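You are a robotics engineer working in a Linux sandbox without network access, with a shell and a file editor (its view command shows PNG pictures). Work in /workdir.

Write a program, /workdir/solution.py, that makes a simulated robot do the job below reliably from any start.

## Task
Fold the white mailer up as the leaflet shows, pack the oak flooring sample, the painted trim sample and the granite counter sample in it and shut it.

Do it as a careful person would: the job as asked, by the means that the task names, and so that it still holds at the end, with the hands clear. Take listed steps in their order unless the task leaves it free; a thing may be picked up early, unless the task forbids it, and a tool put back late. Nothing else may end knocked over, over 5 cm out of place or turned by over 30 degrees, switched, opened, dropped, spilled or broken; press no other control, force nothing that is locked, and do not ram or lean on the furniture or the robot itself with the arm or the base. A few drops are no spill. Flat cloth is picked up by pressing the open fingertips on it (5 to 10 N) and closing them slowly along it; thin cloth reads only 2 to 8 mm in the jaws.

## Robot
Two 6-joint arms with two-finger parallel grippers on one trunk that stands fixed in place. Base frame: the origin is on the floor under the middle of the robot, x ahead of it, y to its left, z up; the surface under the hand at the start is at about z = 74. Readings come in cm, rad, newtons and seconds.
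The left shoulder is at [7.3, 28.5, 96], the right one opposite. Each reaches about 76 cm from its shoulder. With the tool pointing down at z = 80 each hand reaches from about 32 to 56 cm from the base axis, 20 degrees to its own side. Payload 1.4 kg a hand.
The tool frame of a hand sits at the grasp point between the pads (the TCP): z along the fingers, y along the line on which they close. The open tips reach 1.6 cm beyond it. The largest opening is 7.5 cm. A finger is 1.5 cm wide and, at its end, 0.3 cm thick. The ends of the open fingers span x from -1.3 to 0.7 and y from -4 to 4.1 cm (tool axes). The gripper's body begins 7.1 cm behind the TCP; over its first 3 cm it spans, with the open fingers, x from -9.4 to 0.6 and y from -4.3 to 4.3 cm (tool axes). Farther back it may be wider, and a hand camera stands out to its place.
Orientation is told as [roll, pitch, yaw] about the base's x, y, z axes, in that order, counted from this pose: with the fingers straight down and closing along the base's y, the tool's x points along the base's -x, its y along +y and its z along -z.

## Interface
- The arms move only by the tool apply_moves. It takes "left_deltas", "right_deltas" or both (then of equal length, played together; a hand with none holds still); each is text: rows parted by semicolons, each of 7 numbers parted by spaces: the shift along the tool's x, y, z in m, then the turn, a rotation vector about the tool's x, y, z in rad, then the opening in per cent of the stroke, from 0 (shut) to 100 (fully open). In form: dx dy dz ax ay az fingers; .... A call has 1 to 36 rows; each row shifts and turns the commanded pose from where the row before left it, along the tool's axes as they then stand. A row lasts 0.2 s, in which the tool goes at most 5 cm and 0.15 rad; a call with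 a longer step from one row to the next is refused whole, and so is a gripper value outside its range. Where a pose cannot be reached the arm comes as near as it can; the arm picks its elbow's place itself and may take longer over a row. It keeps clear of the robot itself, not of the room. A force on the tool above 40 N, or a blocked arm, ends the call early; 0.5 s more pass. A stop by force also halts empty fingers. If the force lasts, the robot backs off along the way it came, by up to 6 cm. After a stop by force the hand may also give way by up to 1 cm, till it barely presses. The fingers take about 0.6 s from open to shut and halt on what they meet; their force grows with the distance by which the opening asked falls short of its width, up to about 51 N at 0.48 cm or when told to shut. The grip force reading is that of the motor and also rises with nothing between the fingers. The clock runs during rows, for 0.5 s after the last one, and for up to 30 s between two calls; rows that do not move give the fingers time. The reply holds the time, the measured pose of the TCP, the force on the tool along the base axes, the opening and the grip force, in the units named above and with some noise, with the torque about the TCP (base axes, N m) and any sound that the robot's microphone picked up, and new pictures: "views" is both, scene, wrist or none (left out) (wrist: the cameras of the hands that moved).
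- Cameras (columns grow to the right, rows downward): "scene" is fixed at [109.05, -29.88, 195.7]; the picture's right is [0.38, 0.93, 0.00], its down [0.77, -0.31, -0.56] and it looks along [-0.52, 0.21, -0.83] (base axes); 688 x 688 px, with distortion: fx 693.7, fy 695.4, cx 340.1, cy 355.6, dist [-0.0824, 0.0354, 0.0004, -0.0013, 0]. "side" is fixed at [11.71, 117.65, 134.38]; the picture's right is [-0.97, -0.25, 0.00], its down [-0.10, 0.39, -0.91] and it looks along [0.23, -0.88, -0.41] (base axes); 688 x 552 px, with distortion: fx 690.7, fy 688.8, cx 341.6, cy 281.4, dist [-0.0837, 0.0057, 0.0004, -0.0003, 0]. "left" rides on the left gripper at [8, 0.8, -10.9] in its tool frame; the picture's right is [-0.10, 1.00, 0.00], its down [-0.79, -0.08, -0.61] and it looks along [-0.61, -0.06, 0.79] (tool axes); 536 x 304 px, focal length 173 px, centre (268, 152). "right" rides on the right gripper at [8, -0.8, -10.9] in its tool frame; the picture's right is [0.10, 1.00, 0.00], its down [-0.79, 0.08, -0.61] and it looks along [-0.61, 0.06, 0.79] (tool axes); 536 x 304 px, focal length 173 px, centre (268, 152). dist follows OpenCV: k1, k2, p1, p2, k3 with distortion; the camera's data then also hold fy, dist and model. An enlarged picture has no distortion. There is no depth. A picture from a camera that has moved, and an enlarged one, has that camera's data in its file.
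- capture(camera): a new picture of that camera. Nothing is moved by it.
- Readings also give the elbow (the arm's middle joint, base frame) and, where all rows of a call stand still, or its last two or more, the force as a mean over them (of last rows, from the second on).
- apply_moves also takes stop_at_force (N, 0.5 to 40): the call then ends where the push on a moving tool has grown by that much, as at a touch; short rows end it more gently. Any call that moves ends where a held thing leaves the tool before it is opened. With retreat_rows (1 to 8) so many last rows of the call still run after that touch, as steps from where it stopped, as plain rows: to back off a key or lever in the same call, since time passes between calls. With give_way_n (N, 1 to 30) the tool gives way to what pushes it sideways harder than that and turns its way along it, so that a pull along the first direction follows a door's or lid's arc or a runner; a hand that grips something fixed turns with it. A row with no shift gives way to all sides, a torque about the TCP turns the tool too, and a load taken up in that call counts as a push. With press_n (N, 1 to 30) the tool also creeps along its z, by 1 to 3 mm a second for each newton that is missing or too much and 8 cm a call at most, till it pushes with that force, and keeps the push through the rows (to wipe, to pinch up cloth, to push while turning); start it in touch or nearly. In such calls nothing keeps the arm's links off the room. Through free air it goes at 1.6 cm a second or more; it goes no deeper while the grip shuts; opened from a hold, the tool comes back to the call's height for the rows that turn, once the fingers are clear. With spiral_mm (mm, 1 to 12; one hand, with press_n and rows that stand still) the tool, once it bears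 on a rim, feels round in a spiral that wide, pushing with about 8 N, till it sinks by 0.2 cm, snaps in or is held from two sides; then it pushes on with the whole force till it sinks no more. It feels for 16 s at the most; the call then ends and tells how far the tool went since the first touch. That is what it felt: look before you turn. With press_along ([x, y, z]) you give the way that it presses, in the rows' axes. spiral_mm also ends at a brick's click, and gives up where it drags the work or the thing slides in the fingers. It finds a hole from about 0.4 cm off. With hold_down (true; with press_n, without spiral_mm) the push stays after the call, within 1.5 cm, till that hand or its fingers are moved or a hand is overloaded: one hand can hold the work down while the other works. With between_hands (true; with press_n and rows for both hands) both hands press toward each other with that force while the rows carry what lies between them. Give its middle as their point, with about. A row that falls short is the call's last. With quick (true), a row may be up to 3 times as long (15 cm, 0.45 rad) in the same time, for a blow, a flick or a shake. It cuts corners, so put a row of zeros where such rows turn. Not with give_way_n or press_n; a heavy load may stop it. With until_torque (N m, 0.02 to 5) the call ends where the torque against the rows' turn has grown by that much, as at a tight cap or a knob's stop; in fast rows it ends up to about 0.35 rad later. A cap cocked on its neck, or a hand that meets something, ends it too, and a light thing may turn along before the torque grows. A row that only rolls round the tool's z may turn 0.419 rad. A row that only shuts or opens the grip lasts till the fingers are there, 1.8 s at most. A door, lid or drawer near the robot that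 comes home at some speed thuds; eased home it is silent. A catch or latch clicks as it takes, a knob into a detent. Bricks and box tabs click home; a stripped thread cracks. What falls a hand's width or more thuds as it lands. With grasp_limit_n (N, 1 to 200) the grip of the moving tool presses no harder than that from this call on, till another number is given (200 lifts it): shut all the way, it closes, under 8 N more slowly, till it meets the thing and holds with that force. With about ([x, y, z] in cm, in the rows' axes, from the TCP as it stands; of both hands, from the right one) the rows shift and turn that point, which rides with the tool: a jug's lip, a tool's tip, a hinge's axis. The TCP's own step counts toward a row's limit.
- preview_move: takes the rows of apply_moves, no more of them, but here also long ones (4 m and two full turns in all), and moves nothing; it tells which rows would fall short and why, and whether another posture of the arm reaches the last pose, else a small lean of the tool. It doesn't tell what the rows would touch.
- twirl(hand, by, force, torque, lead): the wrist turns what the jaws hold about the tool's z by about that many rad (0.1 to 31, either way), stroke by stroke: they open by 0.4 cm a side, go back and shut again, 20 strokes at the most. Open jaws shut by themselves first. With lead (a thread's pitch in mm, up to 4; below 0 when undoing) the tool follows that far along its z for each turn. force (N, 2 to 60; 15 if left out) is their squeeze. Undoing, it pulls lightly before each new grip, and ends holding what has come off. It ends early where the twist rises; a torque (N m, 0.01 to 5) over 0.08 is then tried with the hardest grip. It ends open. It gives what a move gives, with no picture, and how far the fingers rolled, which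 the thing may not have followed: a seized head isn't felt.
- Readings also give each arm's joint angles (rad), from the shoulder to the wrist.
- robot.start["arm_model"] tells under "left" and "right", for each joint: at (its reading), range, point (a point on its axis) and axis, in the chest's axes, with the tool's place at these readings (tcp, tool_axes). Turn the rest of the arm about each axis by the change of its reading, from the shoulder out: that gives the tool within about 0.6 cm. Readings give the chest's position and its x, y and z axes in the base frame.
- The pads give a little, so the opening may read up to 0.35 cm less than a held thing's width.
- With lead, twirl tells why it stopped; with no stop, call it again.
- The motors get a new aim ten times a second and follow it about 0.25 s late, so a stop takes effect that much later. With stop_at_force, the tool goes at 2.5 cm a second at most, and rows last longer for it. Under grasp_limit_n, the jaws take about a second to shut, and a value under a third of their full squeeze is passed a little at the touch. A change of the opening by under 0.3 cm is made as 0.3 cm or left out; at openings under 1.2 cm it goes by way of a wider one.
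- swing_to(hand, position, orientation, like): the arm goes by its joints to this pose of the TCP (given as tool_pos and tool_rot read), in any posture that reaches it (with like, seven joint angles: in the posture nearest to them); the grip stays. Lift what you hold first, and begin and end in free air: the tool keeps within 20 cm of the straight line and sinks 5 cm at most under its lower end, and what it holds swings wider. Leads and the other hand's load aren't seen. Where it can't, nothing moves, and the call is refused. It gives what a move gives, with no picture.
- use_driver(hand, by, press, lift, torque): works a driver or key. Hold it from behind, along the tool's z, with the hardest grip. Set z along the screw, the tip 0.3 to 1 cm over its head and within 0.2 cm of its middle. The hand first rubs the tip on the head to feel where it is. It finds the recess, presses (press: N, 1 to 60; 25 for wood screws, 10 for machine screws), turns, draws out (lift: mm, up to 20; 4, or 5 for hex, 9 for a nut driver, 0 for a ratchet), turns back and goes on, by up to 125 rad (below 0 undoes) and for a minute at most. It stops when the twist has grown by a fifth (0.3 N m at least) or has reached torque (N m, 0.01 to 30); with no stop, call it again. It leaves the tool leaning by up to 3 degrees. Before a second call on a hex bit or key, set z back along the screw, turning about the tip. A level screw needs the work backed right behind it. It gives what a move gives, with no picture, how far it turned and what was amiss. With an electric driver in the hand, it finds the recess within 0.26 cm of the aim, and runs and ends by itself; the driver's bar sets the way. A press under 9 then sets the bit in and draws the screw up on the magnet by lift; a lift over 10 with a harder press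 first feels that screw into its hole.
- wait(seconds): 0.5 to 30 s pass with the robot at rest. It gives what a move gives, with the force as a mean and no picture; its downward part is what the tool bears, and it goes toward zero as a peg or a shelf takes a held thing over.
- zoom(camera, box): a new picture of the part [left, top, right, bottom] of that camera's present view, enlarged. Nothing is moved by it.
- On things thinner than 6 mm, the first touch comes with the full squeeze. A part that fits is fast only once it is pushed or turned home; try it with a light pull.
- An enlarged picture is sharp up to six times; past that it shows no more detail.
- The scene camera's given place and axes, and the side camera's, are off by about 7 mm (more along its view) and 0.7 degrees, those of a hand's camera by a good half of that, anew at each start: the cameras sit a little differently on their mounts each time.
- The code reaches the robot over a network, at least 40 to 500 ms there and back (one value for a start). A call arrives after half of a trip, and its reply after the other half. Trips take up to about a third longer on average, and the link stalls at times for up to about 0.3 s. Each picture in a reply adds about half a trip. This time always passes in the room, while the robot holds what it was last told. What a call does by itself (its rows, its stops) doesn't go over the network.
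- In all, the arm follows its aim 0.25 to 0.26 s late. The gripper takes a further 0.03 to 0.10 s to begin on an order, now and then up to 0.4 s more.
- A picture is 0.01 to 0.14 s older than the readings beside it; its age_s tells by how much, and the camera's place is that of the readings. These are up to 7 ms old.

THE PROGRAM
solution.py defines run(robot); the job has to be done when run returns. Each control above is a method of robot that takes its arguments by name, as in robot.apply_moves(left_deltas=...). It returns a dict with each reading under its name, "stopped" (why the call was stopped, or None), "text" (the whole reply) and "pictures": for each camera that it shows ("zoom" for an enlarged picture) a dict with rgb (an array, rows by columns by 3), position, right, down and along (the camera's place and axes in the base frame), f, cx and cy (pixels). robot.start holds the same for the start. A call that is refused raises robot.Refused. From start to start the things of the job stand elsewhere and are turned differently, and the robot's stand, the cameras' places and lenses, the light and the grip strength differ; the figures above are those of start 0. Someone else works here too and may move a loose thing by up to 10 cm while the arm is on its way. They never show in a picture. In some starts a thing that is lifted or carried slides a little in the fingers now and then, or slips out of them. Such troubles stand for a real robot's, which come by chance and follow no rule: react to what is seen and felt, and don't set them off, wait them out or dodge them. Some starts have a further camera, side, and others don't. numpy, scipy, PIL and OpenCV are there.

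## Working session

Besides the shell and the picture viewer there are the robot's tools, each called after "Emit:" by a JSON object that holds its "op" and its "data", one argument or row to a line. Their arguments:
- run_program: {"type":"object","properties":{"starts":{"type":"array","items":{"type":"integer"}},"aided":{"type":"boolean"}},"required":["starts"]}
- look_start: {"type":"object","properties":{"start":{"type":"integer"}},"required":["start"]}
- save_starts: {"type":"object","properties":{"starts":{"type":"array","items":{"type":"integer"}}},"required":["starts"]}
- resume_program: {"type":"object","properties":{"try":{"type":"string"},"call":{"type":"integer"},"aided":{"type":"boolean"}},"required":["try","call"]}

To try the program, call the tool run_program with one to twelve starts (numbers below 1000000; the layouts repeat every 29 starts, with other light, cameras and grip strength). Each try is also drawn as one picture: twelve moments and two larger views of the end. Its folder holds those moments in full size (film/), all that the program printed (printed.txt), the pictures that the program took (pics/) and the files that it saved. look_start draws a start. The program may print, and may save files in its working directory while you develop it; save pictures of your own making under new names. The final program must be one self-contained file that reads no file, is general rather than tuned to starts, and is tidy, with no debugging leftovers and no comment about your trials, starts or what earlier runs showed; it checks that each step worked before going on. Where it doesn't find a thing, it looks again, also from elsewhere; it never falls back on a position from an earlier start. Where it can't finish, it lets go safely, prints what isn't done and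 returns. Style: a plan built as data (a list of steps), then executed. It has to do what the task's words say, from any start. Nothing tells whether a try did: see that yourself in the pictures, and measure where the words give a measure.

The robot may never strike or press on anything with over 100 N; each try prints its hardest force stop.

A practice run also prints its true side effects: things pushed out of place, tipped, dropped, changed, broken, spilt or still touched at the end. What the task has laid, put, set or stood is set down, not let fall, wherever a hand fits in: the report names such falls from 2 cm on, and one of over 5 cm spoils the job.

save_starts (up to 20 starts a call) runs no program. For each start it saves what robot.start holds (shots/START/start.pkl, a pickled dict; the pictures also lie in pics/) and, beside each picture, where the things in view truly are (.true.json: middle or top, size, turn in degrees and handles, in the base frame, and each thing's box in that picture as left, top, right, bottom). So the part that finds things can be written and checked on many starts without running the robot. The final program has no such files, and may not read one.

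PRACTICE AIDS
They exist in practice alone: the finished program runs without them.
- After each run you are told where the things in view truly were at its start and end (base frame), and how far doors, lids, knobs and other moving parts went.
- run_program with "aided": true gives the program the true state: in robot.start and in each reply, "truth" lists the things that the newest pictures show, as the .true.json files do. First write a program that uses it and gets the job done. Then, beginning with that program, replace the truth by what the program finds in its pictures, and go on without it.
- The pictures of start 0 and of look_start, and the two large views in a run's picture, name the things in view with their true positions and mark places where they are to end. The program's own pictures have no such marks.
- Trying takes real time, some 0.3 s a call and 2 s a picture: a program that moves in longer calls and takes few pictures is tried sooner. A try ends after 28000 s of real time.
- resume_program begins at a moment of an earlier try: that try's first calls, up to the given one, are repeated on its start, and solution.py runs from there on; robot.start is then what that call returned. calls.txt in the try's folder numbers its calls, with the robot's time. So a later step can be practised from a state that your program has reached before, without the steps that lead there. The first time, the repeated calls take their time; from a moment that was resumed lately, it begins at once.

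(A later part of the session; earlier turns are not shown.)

```bash
cd /workdir/dev; ls; wc -l src/*
```

```text
A.txt
B.txt
C.txt
a.py
b.py
base.py
blank.py
build.sh
c.py
calib.py
calls.py
cl.py
coll.py
coll2.py
coll3.py
coll4.py
coll5.py
coll6.py
d1.py
dr.py
e.py
edges.py
exp
fithand.py
fitk.py
fm.py
fs.py
fs2.py
fs3.py
fs4.py
fs5.py
ft.py
full.py
hk.py
hp.py
hs.py
ir.py
kin.py
l14.py
lay.py
lg.sh
lv.py
mont.py
nd.py
oh.py
pk.py
pre.py
r1.py
rectall.py
rectbase.py
rest.py
resume.py
rf.py
rf2.py
rho.py
sag.py
sag2.py
seat.py
seat2.py
seat3.py
sim.py
src
st
static.py
t.py
t87.py
t88.py
tk.py
told.py
top.py
v.py
vlib.py
w.py
wp.py
wr.py
  138 src/10_model.py
  204 src/20_arm.py
  229 src/25_view.py
  272 src/30_eyes.py
  211 src/40_hands.py
  269 src/45_samples.py
  497 src/50_steps.py
   47 src/60_plan.py
 1867 total
045 (87,89,91,100-108): 8/12; fails 87 pack fell short, 91 roll fell short, 108 no click, 106 layout19
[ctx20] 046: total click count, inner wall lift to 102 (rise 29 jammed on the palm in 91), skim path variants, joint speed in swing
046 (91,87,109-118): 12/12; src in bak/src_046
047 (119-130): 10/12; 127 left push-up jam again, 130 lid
```

```bash
cd /workdir/dev; cat src/50_steps.py; cat src/60_plan.py
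```

```text
# ---------------------------------------------------------------- the steps

HANDLE = 56


class Job(Tidier):
    """Each step goes on from the state that it finds, and ends by checking its result."""

    def __init__(self, robot):
        super().__init__(robot)
        self.locked = set()

    def lay_out_blank(self, slack=2.5):
        """Has the flat blank at the place for the folding, with room round it."""
        if self.attempt > 1:
            self.locate(*SAMPLES)
            self.make_room()
        for go in range(7):
            if apart(self.eyes.place, self.work) < (1 + go / 8 if go else slack):
                return
            self.slide_blank()
        raise Trouble("the blank does not follow the fingers")

    def slide_blank(self):
        """Drags the blank by a fingertip on each side."""
        def path(side, at, turn):
            return [self.key(side, (*at, CARD), turn, push=-8 * Z, pace=2, place=place) for place in places]

        def stance(side):
            stances = [((along, 13), tool(heading, lean)) for along in (0, 4, -4) for heading, lean in ((-65, 10), (-90, 10), (-40, 25))]
            return max(stances, key=lambda choice: min(1, self.ease(side, *path(side, *choice)[::len(places) - 1])))

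        count = 3 + int(apart(self.eyes.place, self.work) / 1.2)
        places = way(self.eyes.place, self.work, count)
        stances = {side: stance(side) for side in SIDES}
        self.reach({side: self.press_keys(side, *stances[side], 8)[0] for side in SIDES})
        places, paths = way(self.eyes.place, self.work, count), {}
        for side in SIDES:
            keys = path(side, *stances[side])
            pulled = [key._replace(push=key.push + 6.5 * unit(key.position - last.position + 1e-6)) for last, key in zip(keys, keys[1:])]
            eased = keys[-1]._replace(push=np.zeros(3))
            paths[side] = [*self.press_keys(side, *stances[side], 8)[1:], *pulled, pulled[-1], eased, eased,
                           eased._replace(position=eased.position + 5 * Z)]
        self.rig.move(paths)
        self.eyes.expect_at(0.25 * places[0] + 0.75 * self.work)
        self.look()

    def fold_back_ear(self, side):
        """Lifts a back ear and lays it over, so that it comes to rest upright."""
        self.lay_out_blank()
        if self.eyes.angle("back ear", side) < 26:
            self.lift_edge(side, (8.4 - 0.5 * (self.attempt % 3), 9), 4.85, 90)
            self.look(side, back_ear=(35, 22))
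            require(self.eyes.angle("back ear", side) > 26, "the ear stays down")
        turn, hinge = tool(0, 12, 25), vec(8.4, 9, 0.15)
        self.arrive(side, self.key(side, hinge + (0, 6, 6), turn), 7)
        self.move(side, self.key(side, hinge + (0, 6, 1), turn, pace=2),
                  *self.crease(side, hinge, Y, Z, 3.6, turn, 30, 172, 1.6, 2, 1.2), self.key(side, hinge + (0, 0, 8), turn))
        self.look(side, back_ear=(78, 22))
        require(self.eyes.angle("back ear", side) > 72, "the ear springs back")

    def lift_inner_wall(self, side):
        if self.eyes.inner_rise(side) < 25:
            self.lay_out_blank()
            self.lift_edge(side, (0, 16.9), 6.9, 102)
            self.look(side, wall_top=(18, 8), inner_wall=(23, 20))
            require(self.eyes.inner_rise(side) > 25, "the inner wall stays down")

    def flap_key(self, side, angle, along, gap, pitch=0, slide=0, **more):
        """The key with the jaws on an inner wall that stands at an angle, with the floor tipped about its front crease."""
        tip, hinge = about(Y, -pitch), vec(-5.4, 0, 0.15)
        at = vec(2, 16.9 + along * cos(angle), 0.4 + along * sin(angle))
        return self.key(side, hinge + tip @ (at - hinge) + slide * X, tip @ tool(0, 0, 90 - angle), gap, **more)

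    def take_inner_wall(self, side):
        def by_edge(beyond, **more):
            return self.key(side, edge - beyond * turn[:, 2], turn, 4.5, **more)

        rise, turn = max(self.eyes.inner_rise(side), 33), tool(0, 0, 90 - HANDLE)
        edge = vec(2, 16.9 + 6.9 * cos(rise), 0.3 + 6.9 * sin(rise))
        self.arrive(side, by_edge(3), 11)
        self.move(side, by_edge(-1.6, pace=1.6), self.flap_key(side, HANDLE, 3.2, 4.5, pace=1),
                  *[self.flap_key(side, HANDLE, 2.4, 0)] * 3, self.flap_key(side, HANDLE, 2.4, 0, push=-2 * Z), grasp_limit_n=60)
        require(self.arms[side].gap > 0.12, "the inner wall is not in the jaws")

    def crease_front_wall(self):
        """Tips the floor forward by a side flap, so that the table bends the front wall."""
        side = SIDES[self.attempt % 4 < 2]
        self.lift_inner_wall(side)
        self.lay_out_blank()
        self.take_inner_wall(side)
        self.travel({-side: self.rest_key(-side)})
        most = 49.4 - self.eyes.place[0]
        keys = [self.flap_key(side, HANDLE, 2.4, 0, pitch, min(most, 3 * sin(2 * pitch) + 33 * (1 - cos(pitch))), push=-3 * Z, pace=1.8)
                for pitch in np.linspace(0, 72, 13)]
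        ending = [self.flap_key(side, 42, along, gap, 0, 0.7) for along, gap in ((2.4, 0), (2.4, 3), (2.4, 3), (9.5, 3))]
        self.move(side, *keys, *keys[-1:] * 7, *keys[::-1], *ending)
        self.eyes.expect_at(self.eyes.place + (0.7, 0, 0))
        self.look(side, front_wall=(27, 14), wall_top=(12, 8), inner_wall=(28, 13))
        require(self.eyes.angle("front wall") > 20, "the front wall stays down")

    def wall_key(self, side, height, gap, **more):
        """The key with the jaws over the upright front wall's top edge."""
        return self.key(side, (-5.4, 5.3, height), tool(-90, 41), gap, **more)

    def stand_front_wall(self):
        """Bends the front wall well past upright with the near finger's pad, so that it stays standing."""
        def key(angle, shift=(0, 0, 0), force=3, pace=1.4):
            ray, onward = vec(-cos(angle), 0, sin(angle)), vec(sin(angle), 0, cos(angle))
            at = vec(-5.4, 5, 0.15) + (7.06 * ray - 2 * Z if angle < 90 else 5.06 * ray) - 0.15 * onward + shift
            return self.key(LEFT, at, tool(-90, 30), np.interp(angle, (45, 110), (7, 3.2)), -1,
                            push=force * (onward - np.interp(angle, (40, 70), (1, 0)) * ray), pace=pace)

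        if self.eyes.angle("front wall") < 20:
            self.crease_front_wall()
        self.lay_out_blank()
        start = max(self.eyes.angle("front wall"), 27)
        self.arrive(LEFT, key(start, (-1.3, 0, 6), 0, 3), 10, ((4.2, 4), tool(-10, 5, 24), 21))
        self.move(LEFT, key(start, (-1.3, 0, 0), 0, 2), key(start, force=0), *map(key, np.linspace(start, 145, 8)), *[key(145)] * 3)
        on_ears = self.tip(LEFT, -1)[2]
        for force in range(14, 32, 2):
            self.move(LEFT, *[key(145)._replace(push=force * self.frame(LEFT)[0] @ vec(0.3, 0, -0.95))] * 3)
            if on_ears - self.tip(LEFT, -1)[2] > 1.1:
                break
        self.rig.wait(4)
        self.move(LEFT, key(145), key(145), key(130, force=0), key(100, force=0), self.wall_key(LEFT, 5.4, 5, pace=1.5))
        for side in SIDES:
            self.expect(side, front_ear=(-32, 18))
        self.look(front_wall=(88, 20))
        require(self.eyes.angle("front wall") > 86 - 3 * self.attempt, "the front wall springs back")

    def hold_front_wall(self, side):
        if self.holding(side, "front wall"):
            return
        if np.linalg.norm(self.arms[side].key.position - self.wall_key(side, 5.4, 5).position) > 1.5:
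            self.reach({side: self.wall_key(side, 10, 5)})
        self.move(side, self.wall_key(side, 5.4, 5, pace=2), *[self.wall_key(side, 5.4, 0)] * 2,
                  self.wall_key(side, 5.4, 0, push=-7 * Z), grasp_limit_n=40)
        self.note_hold(side, "front wall", 0.12, 0.6)
        self.expect(side, front_wall=(90, 3))

    def fold_front_ear(self, side):
        self.hold_front_wall(-side)
        turn, hinge = tool(-90, 46, 8), vec(-5.7, 9, 4.2)
        start = min(-42, self.eyes.angle("front ear", side))
        behind = hinge + about(Z, -start) @ vec(-2.3, 3.4, 0)
        self.reach({side: self.key(side, behind + 6 * Z, turn)})
        self.move(side, self.key(side, behind, turn, pace=2),
                  *self.crease(side, hinge, Y, X, 3.4, turn, start, 160, 2.0, 1.5), self.key(side, hinge + (3, 3, 6), turn))
        self.look(side, front_ear=(80, 25))
        require(self.eyes.angle("front ear", side) > 72, "the ear springs back")

    def take_back_ear(self, side):
        def key(gap, back=0, **more):
            wall, turn = self.eyes.angle("back wall"), tool(0, 5)
            at = vec(5.4, 9, 0.15) + about(Y, -wall) @ vec(4.2, 0, 2.3)
            return self.key(side, at - back * turn[:, 2], turn, gap, **more)

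        self.reach({side: key(4, 5)})
        self.move(side, key(4, 4), key(4, pace=1.5), key(0), key(0), grasp_limit_n=60)
        self.note_hold(side, "back ear", 0.12, 0.6)

    def swing_back_wall(self, side, goal):
        """Turns the back wall to an angle by the ear in the jaws."""
        def key(angle):
            turn = about(-axes[:, 1] * side, angle - wall)
            return Key(hinge + turn @ (held.position - hinge), turn @ held.turn, 0, -(3 + angle / 20) * Z, 1)

        wall, held, (axes, origin) = self.eyes.angle("back wall"), self.arms[side].key, self.frame(side)
        hinge = origin + axes @ vec(5.4, 0, 0.15)
        self.move(side, *map(key, np.linspace(wall, goal, 2 + int(abs(goal - wall) / 7))))
        self.look(back_wall=(goal, 5))

    def raise_back_wall(self):
        """Takes the back wall up hand over hand by its ears, and leaves the right hand holding it."""
        if not self.holding(RIGHT, "back ear"):
            if not self.holding(LEFT, "back ear"):
                self.hold_front_wall(RIGHT)
                self.take_back_ear(LEFT)
                self.swing_back_wall(LEFT, 48)
            self.take_back_ear(RIGHT)
            self.carry(SIDES, self.bench + 1.5 * X)
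        if LEFT in self.holds:
            self.release(LEFT)
            self.move(LEFT, self.scoop_key(LEFT, 24, 12, 10, 48, pace=4))
        if abs(self.eyes.angle("back wall") - 90) > 4:
            self.swing_back_wall(RIGHT, 90)
        require(self.holding(RIGHT, "back ear") and abs(self.eyes.angle("back wall") - 90) < 5, "the back wall is not upright")

    def scoop_key(self, side, y, z, lean, bank, gap=0, pace=1.2, **more):
        """The key with the inner finger's tip at a point of the side's cross-section."""
        return self.key(side, (0.8, y, z), about(X, -bank) @ tool(0, lean), gap, -1, pace=pace, **more)

    def raise_side(self, side):
        """Lifts the outer wall by the foot of the inner one, gets under it and pushes it upright."""
        def by_foot(angle):
            ray = vec(0, cos(angle), sin(angle))
            return self.scoop_key(side, *(vec(0, 9.33, 0.15) + 8.1 * ray)[1:], 10, 48, push=-3 * ray)

        if self.eyes.angle("outer wall", side) < 18:
            edge = 16.9 + 6.9 * cos(max(25, self.eyes.inner_rise(side)))
            self.reach({side: self.scoop_key(side, edge + 2.5, 3.5, 10, 48)}, 10)
            self.move(side, self.scoop_key(side, edge + 1, 0.9, 10, 48), self.scoop_key(side, 18.6, 0.8, 10, 48),
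                      *map(by_foot, (5, 15, 25, 35, 45, 55, 65, 65)),
                      self.scoop_key(side, 17.5, 5.5, 10, 48), self.scoop_key(side, 18, 1.3, 10, 50))
            self.look(side, outer_wall=(22, 13))
            require(self.eyes.angle("outer wall", side) > 12, "the side wall stays down")
        else:
            self.reach({side: self.scoop_key(side, 22, 3.5, 10, 48)}, 14)
            self.move(side, self.scoop_key(side, 18, 1.3, 10, 50))
        before = self.eyes.place
        self.move(side, *(self.scoop_key(side, *point) for point in (
            (15.2, 1, 10, 52), (14.7, 3.7, 16, 56), (13.6, 6.8, 24, 64, 3), (11.8, 10, 34, 64, 6.4),
            (8.8, 10.9, 42, 58, 7), (6, 10, 42, 50, 6.4))))
        self.look(side, outer_wall=(78, 25), wall_top=(self.eyes.angle("wall top", side) + 5, 8),
                  inner_wall=(self.eyes.angle("inner wall", side) + 15, 15))
        require(self.eyes.angle("outer wall", side) > 55 and apart(before, self.eyes.place) < 3, "the side wall has not come up")

    def ridge_key(self, side, z, gap, force=0, **more):
        """The key with the jaws astride a rolled side and the palm toward its ridge."""
        return self.key(side, (1.5, 9, z), tool(0, 42), gap, push=-force * Z, **more)._replace(lever=vec(0.6, 0, -5.6))

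    def seat_side(self, side):
        """Squeezes the inner wall over its slots and presses the ridge down in a light grip, till both tabs click home."""
        def press(gap, force, rows=1):
            return [self.ridge_key(side, 2.2, gap, force, pace=1)] * rows

        def home():
            return self.rig.clicks >= 2 * (len(self.locked) + 1)

        self.expect(side, outer_wall=(70, 20), wall_top=(45, 15), inner_wall=(85, 20))
        self.move(side, self.ridge_key(side, 3.2, 3, pace=1), *press(2.6, 4), grasp_limit_n=60)
        hardest = next((force for force in (27, 25, 23, 21) if self.rig.allows(side, *press(0, force + 1))), 19)
        for force, grip in ((4, 5), (12, 3), (0, 8), (18, 2), (8, 5), (15, 10)):
            self.move(side, *press(0, force, 7), grasp_limit_n=60)
            self.move(side, *press(0, force, 2), *press(0, hardest, 7), grasp_limit_n=grip)
            if not home():
                self.move(side, *press(1.4, hardest, 4))
            if home():
                break
            self.move(side, *press(2.4, 19, 5), *press(2.4, 8), grasp_limit_n=60)
        require(home(), "the tabs do not click home")
        self.locked.add(side)
        self.move(side, *press(2, hardest, 4), *press(2, 12), *press(0, 12, 4), grasp_limit_n=25)
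        self.note_hold(side, "side", 0.5, 1.5)

    def hold_side(self, side):
        if not self.holding(side, "side"):
            self.reach({side: self.ridge_key(side, 9, 3)}, 11)
            self.move(side, self.ridge_key(side, 3.5, 3, pace=1.5), *[self.ridge_key(side, 3.5, 0)] * 3,
                      self.ridge_key(side, 3.5, 0, 6), grasp_limit_n=25)
            self.note_hold(side, "side", 0.5, 1.5)

    def lock_side(self, side):
        """Rolls a side over both ears and locks it, while the other hand holds the mailer."""
        if side in self.locked:
            return
        if -side in self.locked:
            self.hold_side(-side)
        else:
            self.raise_back_wall()
        if apart(self.eyes.place, self.bench) > 4:
            self.carry((-side,), self.bench + X)
        self.raise_side(side)
        self.move(side, *(self.scoop_key(side, y, z, 42, bank, gap) for y, z, bank, gap in (
            (4.8, 8.3, 34, 5.8), (4.4, 6.3, 16, 5.4), (5.2, 4.6, 5, 4.4))))
        self.look(side, outer_wall=(90, 5), wall_top=(27, 10), inner_wall=(100, 10))
        self.seat_side(side)
        self.look(side, outer_wall=(90, 2), wall_top=(87, 2), inner_wall=(93, 2), front_ear=(90, 2), back_ear=(90, 2))

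    def place_box(self, slack=3):
        """Has the open box standing free, where both hands reach it."""
        if apart(self.eyes.place, self.bench) > slack:
            if not self.holds:
                self.hold_side(self.side_of(self.eyes.place))
            self.carry(list(self.holds), self.bench)
        if self.holds:
            self.release(*SIDES)
            self.look()
        require(min(self.eyes.angle("outer wall", side) for side in SIDES) > 75, "a side has come open")

    def lies_in_box(self, name):
        """Whether a sample that has left the jaws over the box is nowhere on the table."""
        return name in self.survey(name) or (np.abs(seen_from(self.eyes.place, self.eyes.samples[name])) < (6, 9)).all()

    def lay_in(self, name):
        grip = self.hover(name, PACKING_LEANS)
        if grip is None:
            self.shift(name, self.needed_room())
            raise Trouble("the %s lies awkwardly" % name)
        require(apart(self.eyes.place, self.bench) < 4, "the box has been moved")
        beside = grip._replace(place=vec(*placed((-1, 20 * grip.side), self.eyes.place), self.eyes.place[2]))
        self.grasp(name, grip)
        self.convey(name, grip.side, *self.skim(grip, beside))
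        self.rig.settle(grip.side)
        self.look()
        require(apart(self.eyes.place, self.bench) < 4, "the box has been moved")
        above, inside = (grip._replace(place=self.eyes.place, bank=bank) for bank in (16, 8))
        beside, gap = beside._replace(bank=16), SAMPLES[name].width + 0.5
        self.convey(name, grip.side, self.grip_key(beside, 9, 0))
        self.over_box = True
        self.convey(name, grip.side, self.grip_key(above, 9, 0), self.grip_key(above, 5, 0, pace=1.8))
        self.set_down(name, inside, CARD + THICKNESS * (len(SAMPLES) - len(self.eyes.samples)), gap)
        self.move(grip.side, self.grip_key(inside, 4.5, gap, pace=2), self.grip_key(above, 6.5, gap, pace=2),
                  self.grip_key(above, 9, gap), self.grip_key(beside, 9, gap))

    def pack(self, name):
        """Lays a sample in the box, on top of those that are there."""
        self.place_box()
        if not (self.over_box and self.lies_in_box(name)):
            self.over_box = False
            self.lay_in(name)
        self.over_box = False
        del self.eyes.samples[name]

    def on_lid(self, tilt, bend, beyond, y):
        """A point on the tuck, or for `beyond` below 0 on the lid, with the lid tilted forward from upright."""
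        angle = tilt + bend * (beyond > 0)
        hinge = vec(5.4, y, 7.2)
        return hinge + 10.39 * vec(-sin(tilt), 0, cos(tilt)) + beyond * vec(-sin(angle), 0, cos(angle))

    def lid_tilt(self):
        return self.eyes.angle("back wall") + self.eyes.angle("lid") - 90

    def hold_lid(self, side):
        """Clamps the lid's edge together with the flat wing beside it."""
        def clamp(tilt, y, gap, **more):
            return self.key(side, self.on_lid(tilt, 0, -6.3, y), about(Y, -tilt) @ tool(-89, 73), gap, **more)

        self.reach({side: clamp(self.lid_tilt(), 16, 5), -side: self.wing_key(-side, -15, 10, 1)}, 14)
        tilt = self.lid_tilt()
        self.move(side, clamp(tilt, 7.2, 5, pace=2), *[clamp(tilt, 7.2, 0)] * 3, clamp(0, 7.2, 0, push=-5 * Z), grasp_limit_n=200)
        self.note_hold(side, "lid", 0.12, 0.6)
        self.look(lid=(0, 4))

    def wing_key(self, side, angle, radius, gap, **more):
        """The key with the jaws' front finger at an angle round a wing's hinge."""
        turn, height = tool(np.interp(angle, (60, 140), (-78, -89)), 70), np.interp(angle, (100, 150), (12.2, 11.4))
        return self.key(side, (5.4 - radius * sin(angle), 8.2 + radius * cos(angle), height), turn, gap, -1, **more)

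    def watch_key(self, side):
        """The key from which a hand's camera sees the standing lid's flaps."""
        return self.key(side, (-1, 17, 21), tool(-75, 62), 6)

    def sweep(self, side, key, goals, force):
        """Pushes a flap of the lid from angle to angle, harder while the finger lags; a hand that holds the lid pushes back."""
        def braced(key):
            return held._replace(push=-key.push * (1, 1, 0.5), lever=held.turn.T @ (key.position - held.position))

        held, least, most, stage = self.arms[-side].key, 0.75 * force, 1.7 * force, 0
        for _ in range(len(goals) + 4):
            keys = [key(angle, force) for angle in (goals[stage] - 10, goals[stage])]
            self.rig.move({side: keys, **({-side: list(map(braced, keys))} if -side in self.holds else {})})
            lag = (keys[-1].position - self.arms[side].pose()[0]) @ unit(keys[-1].push)
            force, stage = np.clip(force + 1.3 * lag, least, most), stage + (lag < 1)
            if stage == len(goals):
                break
        return {-side: [held]}

    def pinch_wing(self, side):
        """Sweeps a wing forward with one finger and squeezes it against the lid."""
        def key(angle, force):
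            radius, gap = np.interp(angle, (60, 130), (4.3, 3.5)), np.interp(angle, (10, 35, 60, 85, 110, 130), (0, 2, 5, 6, 6, 5))
            return self.wing_key(side, angle, radius, gap, push=force * vec(-cos(angle), -sin(angle), 0), pace=1.2)

        if self.holding(side, "wing"):
            return
        start = self.wing_key(side, -15, 10, 1)
        if np.linalg.norm(self.arms[side].key.position - start.position) > 3:
            self.reach({side: start}, 14)
        behind = np.clip(self.eyes.angle("wing", side), -20, 0)
        self.move(side, self.wing_key(side, behind - 15, 8, 1), key(behind - 20, 0), key(5, 0))
        eased = self.sweep(side, key, (35, 65, 95, 125), 2.5)
        self.rig.move({side: [self.wing_key(side, 160, 3, 2.4, pace=1), *[self.wing_key(side, 174, 3, 0)] * 6], **eased}, grasp_limit_n=40)
        self.note_hold(side, "wing", 0.4, 1.5)
        self.expect(side, wing=(172, 3), lid=(0, 4))

    def fold_tuck(self):
        """Sweeps the tuck forward and down with one finger and squeezes it against the lid, which the right hand holds."""
        def key(bend, radius, force=0, gap=None, aside=0, pace=1.4):
            turn = tool(np.interp(bend, (70, 130), (-80, -89)), 70)
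            gap = np.interp(bend, (20, 80), (2, 6.6)) if gap is None else gap
            return self.key(LEFT, self.on_lid(0, bend, radius, aside + np.interp(bend, (100, 150), (3.6, 5.2))), turn, gap, -1,
                            push=force * vec(-cos(bend), 0, -sin(bend)), pace=pace)

        if not self.holding(RIGHT, "wing"):
            self.place_box(6)
            if self.eyes.angle("wing", LEFT) < 45:
                self.hold_lid(LEFT)
            self.pinch_wing(RIGHT)
        self.release(LEFT)
        self.carry((RIGHT,), self.bench)
        behind = min(0, self.lid_tilt() * 3.4 + self.eyes.angle("tuck")) - 25
        self.reach({LEFT: key(behind, 5.2, aside=9, pace=3)}, 20)
        self.move(LEFT, key(behind, 5.2, pace=2), key(-5, 5.2))
        eased = self.sweep(LEFT, lambda bend, force: key(bend, np.interp(bend, (20, 100), (5, 3.7)), force), (25, 50, 75, 100, 125), 6)
        self.rig.move({LEFT: [key(145, 3.4, 3, 3.4, pace=0.8), key(165, 3, 1, 1.4, pace=0.8), *[key(174, 2.8, 0, 0)] * 20], **eased},
                      grasp_limit_n=30)
        pinched = 0.4 < self.arms[LEFT].gap < 3.8
        self.move(LEFT, key(150, 3.4, 0, 3.5), key(120, 4.4, 0, 6), key(80, 5, 0, 6), key(80, 5, 0, 6, 11, 3), self.watch_key(LEFT))
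        self.look(tuck=(82, 12) if pinched else (60, 30))
        require(self.eyes.angle("tuck") > (60 if pinched else 74), "the tuck springs back")

    def fold_wings(self):
        for side in (RIGHT, LEFT):
            self.pinch_wing(side)
        self.rig.wait(3)
        self.holds.clear()
        self.rig.move({side: [self.wing_key(side, 130, 3.4, 5, pace=1.5), self.wing_key(side, 90, 4, 6), self.wing_key(side, 30, 9, 6),
                              self.watch_key(side)] for side in SIDES})
        for side in SIDES:
            self.expect(side, wing=(100, 13))
        self.look()
        require(min(self.eyes.angle("wing", side) for side in SIDES) > 65, "a wing springs back")
        self.square_wings()

    def square_wings(self):
        """Draws the over-bent wings back by their free edges; the creases' friction leaves them where they are put."""
        def key(side, angle, back=0, pace=1):
            turn, edge = tool(-20, 70), vec(5.4 - 6.05 * sin(angle), 8.2 + 6.05 * cos(angle), 12.8)
            return self.key(side, edge - 0.75 * Y + (1.7 - back) * turn[:, 2], turn, pace=pace)

        aside = {side: self.key(side, (-3.5, 12, 15), tool(-45, 68)) for side in SIDES}
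        self.rig.move({side: [aside[side], key(side, 114, 4.3, 2)] for side in SIDES})
        self.look()
        for goal in 3 * self.attempt + vec(94, 91, 88, 85):
            bent = [side for side in SIDES if self.eyes.angle("wing", side) > 96]
            if bent:
                self.rig.move({side: [key(side, 114), *[key(side, goal, pace=0.6)] * 3, key(side, 114), key(side, 114, 4.3, 2)]
                               for side in bent})
                for side in bent:
                    self.expect(side, wing=(96, 5))
                self.look()
        self.rig.move({side: [aside[side], self.watch_key(side)] for side in SIDES})
        require(min(self.eyes.angle("wing", side) for side in SIDES) > 87, "a wing stands out too far")

    def lid_key(self, tilt, roll, lean, gap=FULL_GAP, **more):
        """The key with the back finger on the lid's outside."""
        turn = tool(-78, lean) @ about(Z, roll)
        return self.key(LEFT, self.on_lid(tilt, 0, -3.3, 5.3) + 0.15 * Z - 0.55 * turn[:, 0], turn, gap, 1, **more)

    def lower_lid(self):
        """Brings the lid down with one finger on its back, while the other steers the tuck in behind the front wall."""
        def straddle(tilt, bend, down=3.3, y=5.3, slack=0, **more):
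            ends = self.on_lid(tilt, bend, -3.3, y), self.on_lid(tilt, bend, down, y)
            fingers, span = tool(-78, 70)[:, 2], ends[0] - ends[1]
            span = span - Y * (span @ fingers) / fingers[1]
            turn = np.column_stack([cross(unit(span), fingers), unit(span), fingers])
            gap = min(FULL_GAP, np.linalg.norm(span) + 0.35 + slack)
            return self.key(LEFT, sum(ends) / 2 - (0.55 + slack / 2) * turn[:, 0], turn, gap, **more)

        beside = {LEFT: straddle(self.lid_tilt(), self.eyes.angle("tuck"), y=13, slack=2), RIGHT: self.wing_key(RIGHT, 30, 14, 6)}
        self.reach(beside, 9)
        tilt, bend = self.lid_tilt(), self.eyes.angle("tuck")
        self.move(LEFT, straddle(tilt, bend, slack=2, pace=2), straddle(tilt, bend))
        force, stages = 4.5, [((12, 100), (24, 110)), ((36, 116), (46, 120, 3.2)), ((56, 122, 3), (64, 122, 2.7))]
        for _ in range(6):
            keys = [straddle(*point, pace=1, push=force * vec(-0.25, 0, -1)) for point in stages[0]]
            self.move(LEFT, *keys)
            lag = self.arms[LEFT].pose()[0][2] - keys[-1].position[2]
            self.expect(LEFT, lid=(stages[0][-1][0], 7), tuck=(stages[0][-1][1], 10))
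            self.eyes.look()
            force = np.clip(force + 1.5 * lag, 2, 10)
            stages = stages[1:] if lag < 0.7 else [stages[0][-1:]] + stages[1:]
            if not stages:
                break
        down = dict(pace=0.8, push=-force * Z)
        self.move(LEFT, straddle(71, 114, 2.2, **down), self.lid_key(76, 10, 66, 5.5, **down),
                  self.lid_key(83, -5, 58, **down), self.lid_key(90, -10, 45, **down))

    def shut_lid(self):
        if self.lid_tilt() < 72:
            self.lower_lid()
        else:
            self.reach({LEFT: self.lid_key(50, -10, 45)}, 14)
            self.move(LEFT, self.lid_key(90, -10, 45, pace=1))
        self.move(LEFT, *[self.lid_key(90, -10, 45, push=-12 * Z)] * 10, self.lid_key(90, -10, 45),
                  self.key(LEFT, (-3, 8, 14), tool(-78, 45), FULL_GAP, pace=1.5))
        self.expect(LEFT, lid=(85, 22), tuck=(92, 8))
        self.rest(14)
        self.look()
        require(self.lid_tilt() > 78, "the lid springs up")

    def back_off(self, give_up=False):
        """Takes the hands that hold nothing, or both, away from the work, and sees how things stand."""
        self.put_back()
        if give_up:
            self.release(*SIDES)
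        for side, arm in self.arms.items():
            if not self.holding(side, self.holds.get(side, "nothing")):
                self.holds.pop(side, None)
                if arm.key.position[2] < TABLE + 22:
                    self.let_go(side, min(FULL_GAP, arm.gap + (0.8 if arm.gap > 4 else 2.5)), 4 * Z - 5 * arm.key.turn[:, 2])
        if not (give_up or self.eyes.look() or self.holds):
            self.locate()


# ---------------------------------------------------------------- the plan

Step = namedtuple("Step", "what action arguments tries", defaults=[(), 4])

PLAN = [
    Step("find the mailer and the samples", Job.choose_places, tries=2),
    Step("make room for the folding", Job.make_room, tries=6),
    Step("lay out the blank", Job.lay_out_blank, (1,)),
    Step("crease the left back ear", Job.fold_back_ear, (LEFT,), 8),
    Step("crease the left inner wall", Job.lift_inner_wall, (LEFT,), 8),
    Step("crease the right back ear", Job.fold_back_ear, (RIGHT,), 8),
    Step("crease the right inner wall", Job.lift_inner_wall, (RIGHT,), 8),
    Step("stand the front wall up", Job.stand_front_wall, tries=6),
    Step("fold the right front ear in", Job.fold_front_ear, (RIGHT,)),
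    Step("fold the left front ear in", Job.fold_front_ear, (LEFT,)),
    Step("raise the back wall", Job.raise_back_wall),
    Step("roll the left side over and lock it", Job.lock_side, (LEFT,)),
    Step("roll the right side over and lock it", Job.lock_side, (RIGHT,)),
    Step("stand the box free", Job.place_box, (1,)),
    *(Step("pack the " + name, Job.pack, (name,), 6) for name in SAMPLES),
    Step("fold the tuck", Job.fold_tuck),
    Step("fold the wings", Job.fold_wings),
    Step("shut the lid", Job.shut_lid),
]


def perform(job, step, troubles):
    """Tries a step till its check holds; gives what was last amiss, or None."""
    for job.attempt in range(step.tries):
        try:
            if job.attempt:
                job.back_off()
            return step.action(job, *step.arguments)
        except troubles as trouble:
            amiss = str(trouble)
    return amiss


def run(robot):
    job, troubles = Job(robot), (Trouble, robot.Refused)
    for number, step in enumerate(PLAN):
        amiss = perform(job, step, troubles)
        if amiss:
            perform(job, Step("let go", Job.back_off, (True,), 2), troubles)
            print("Could not %s: %s. Not done: %s." % (step.what, amiss, "; ".join(left.what for left in PLAN[number:])))
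            return
    print("The mailer is folded, packed and shut.")
```

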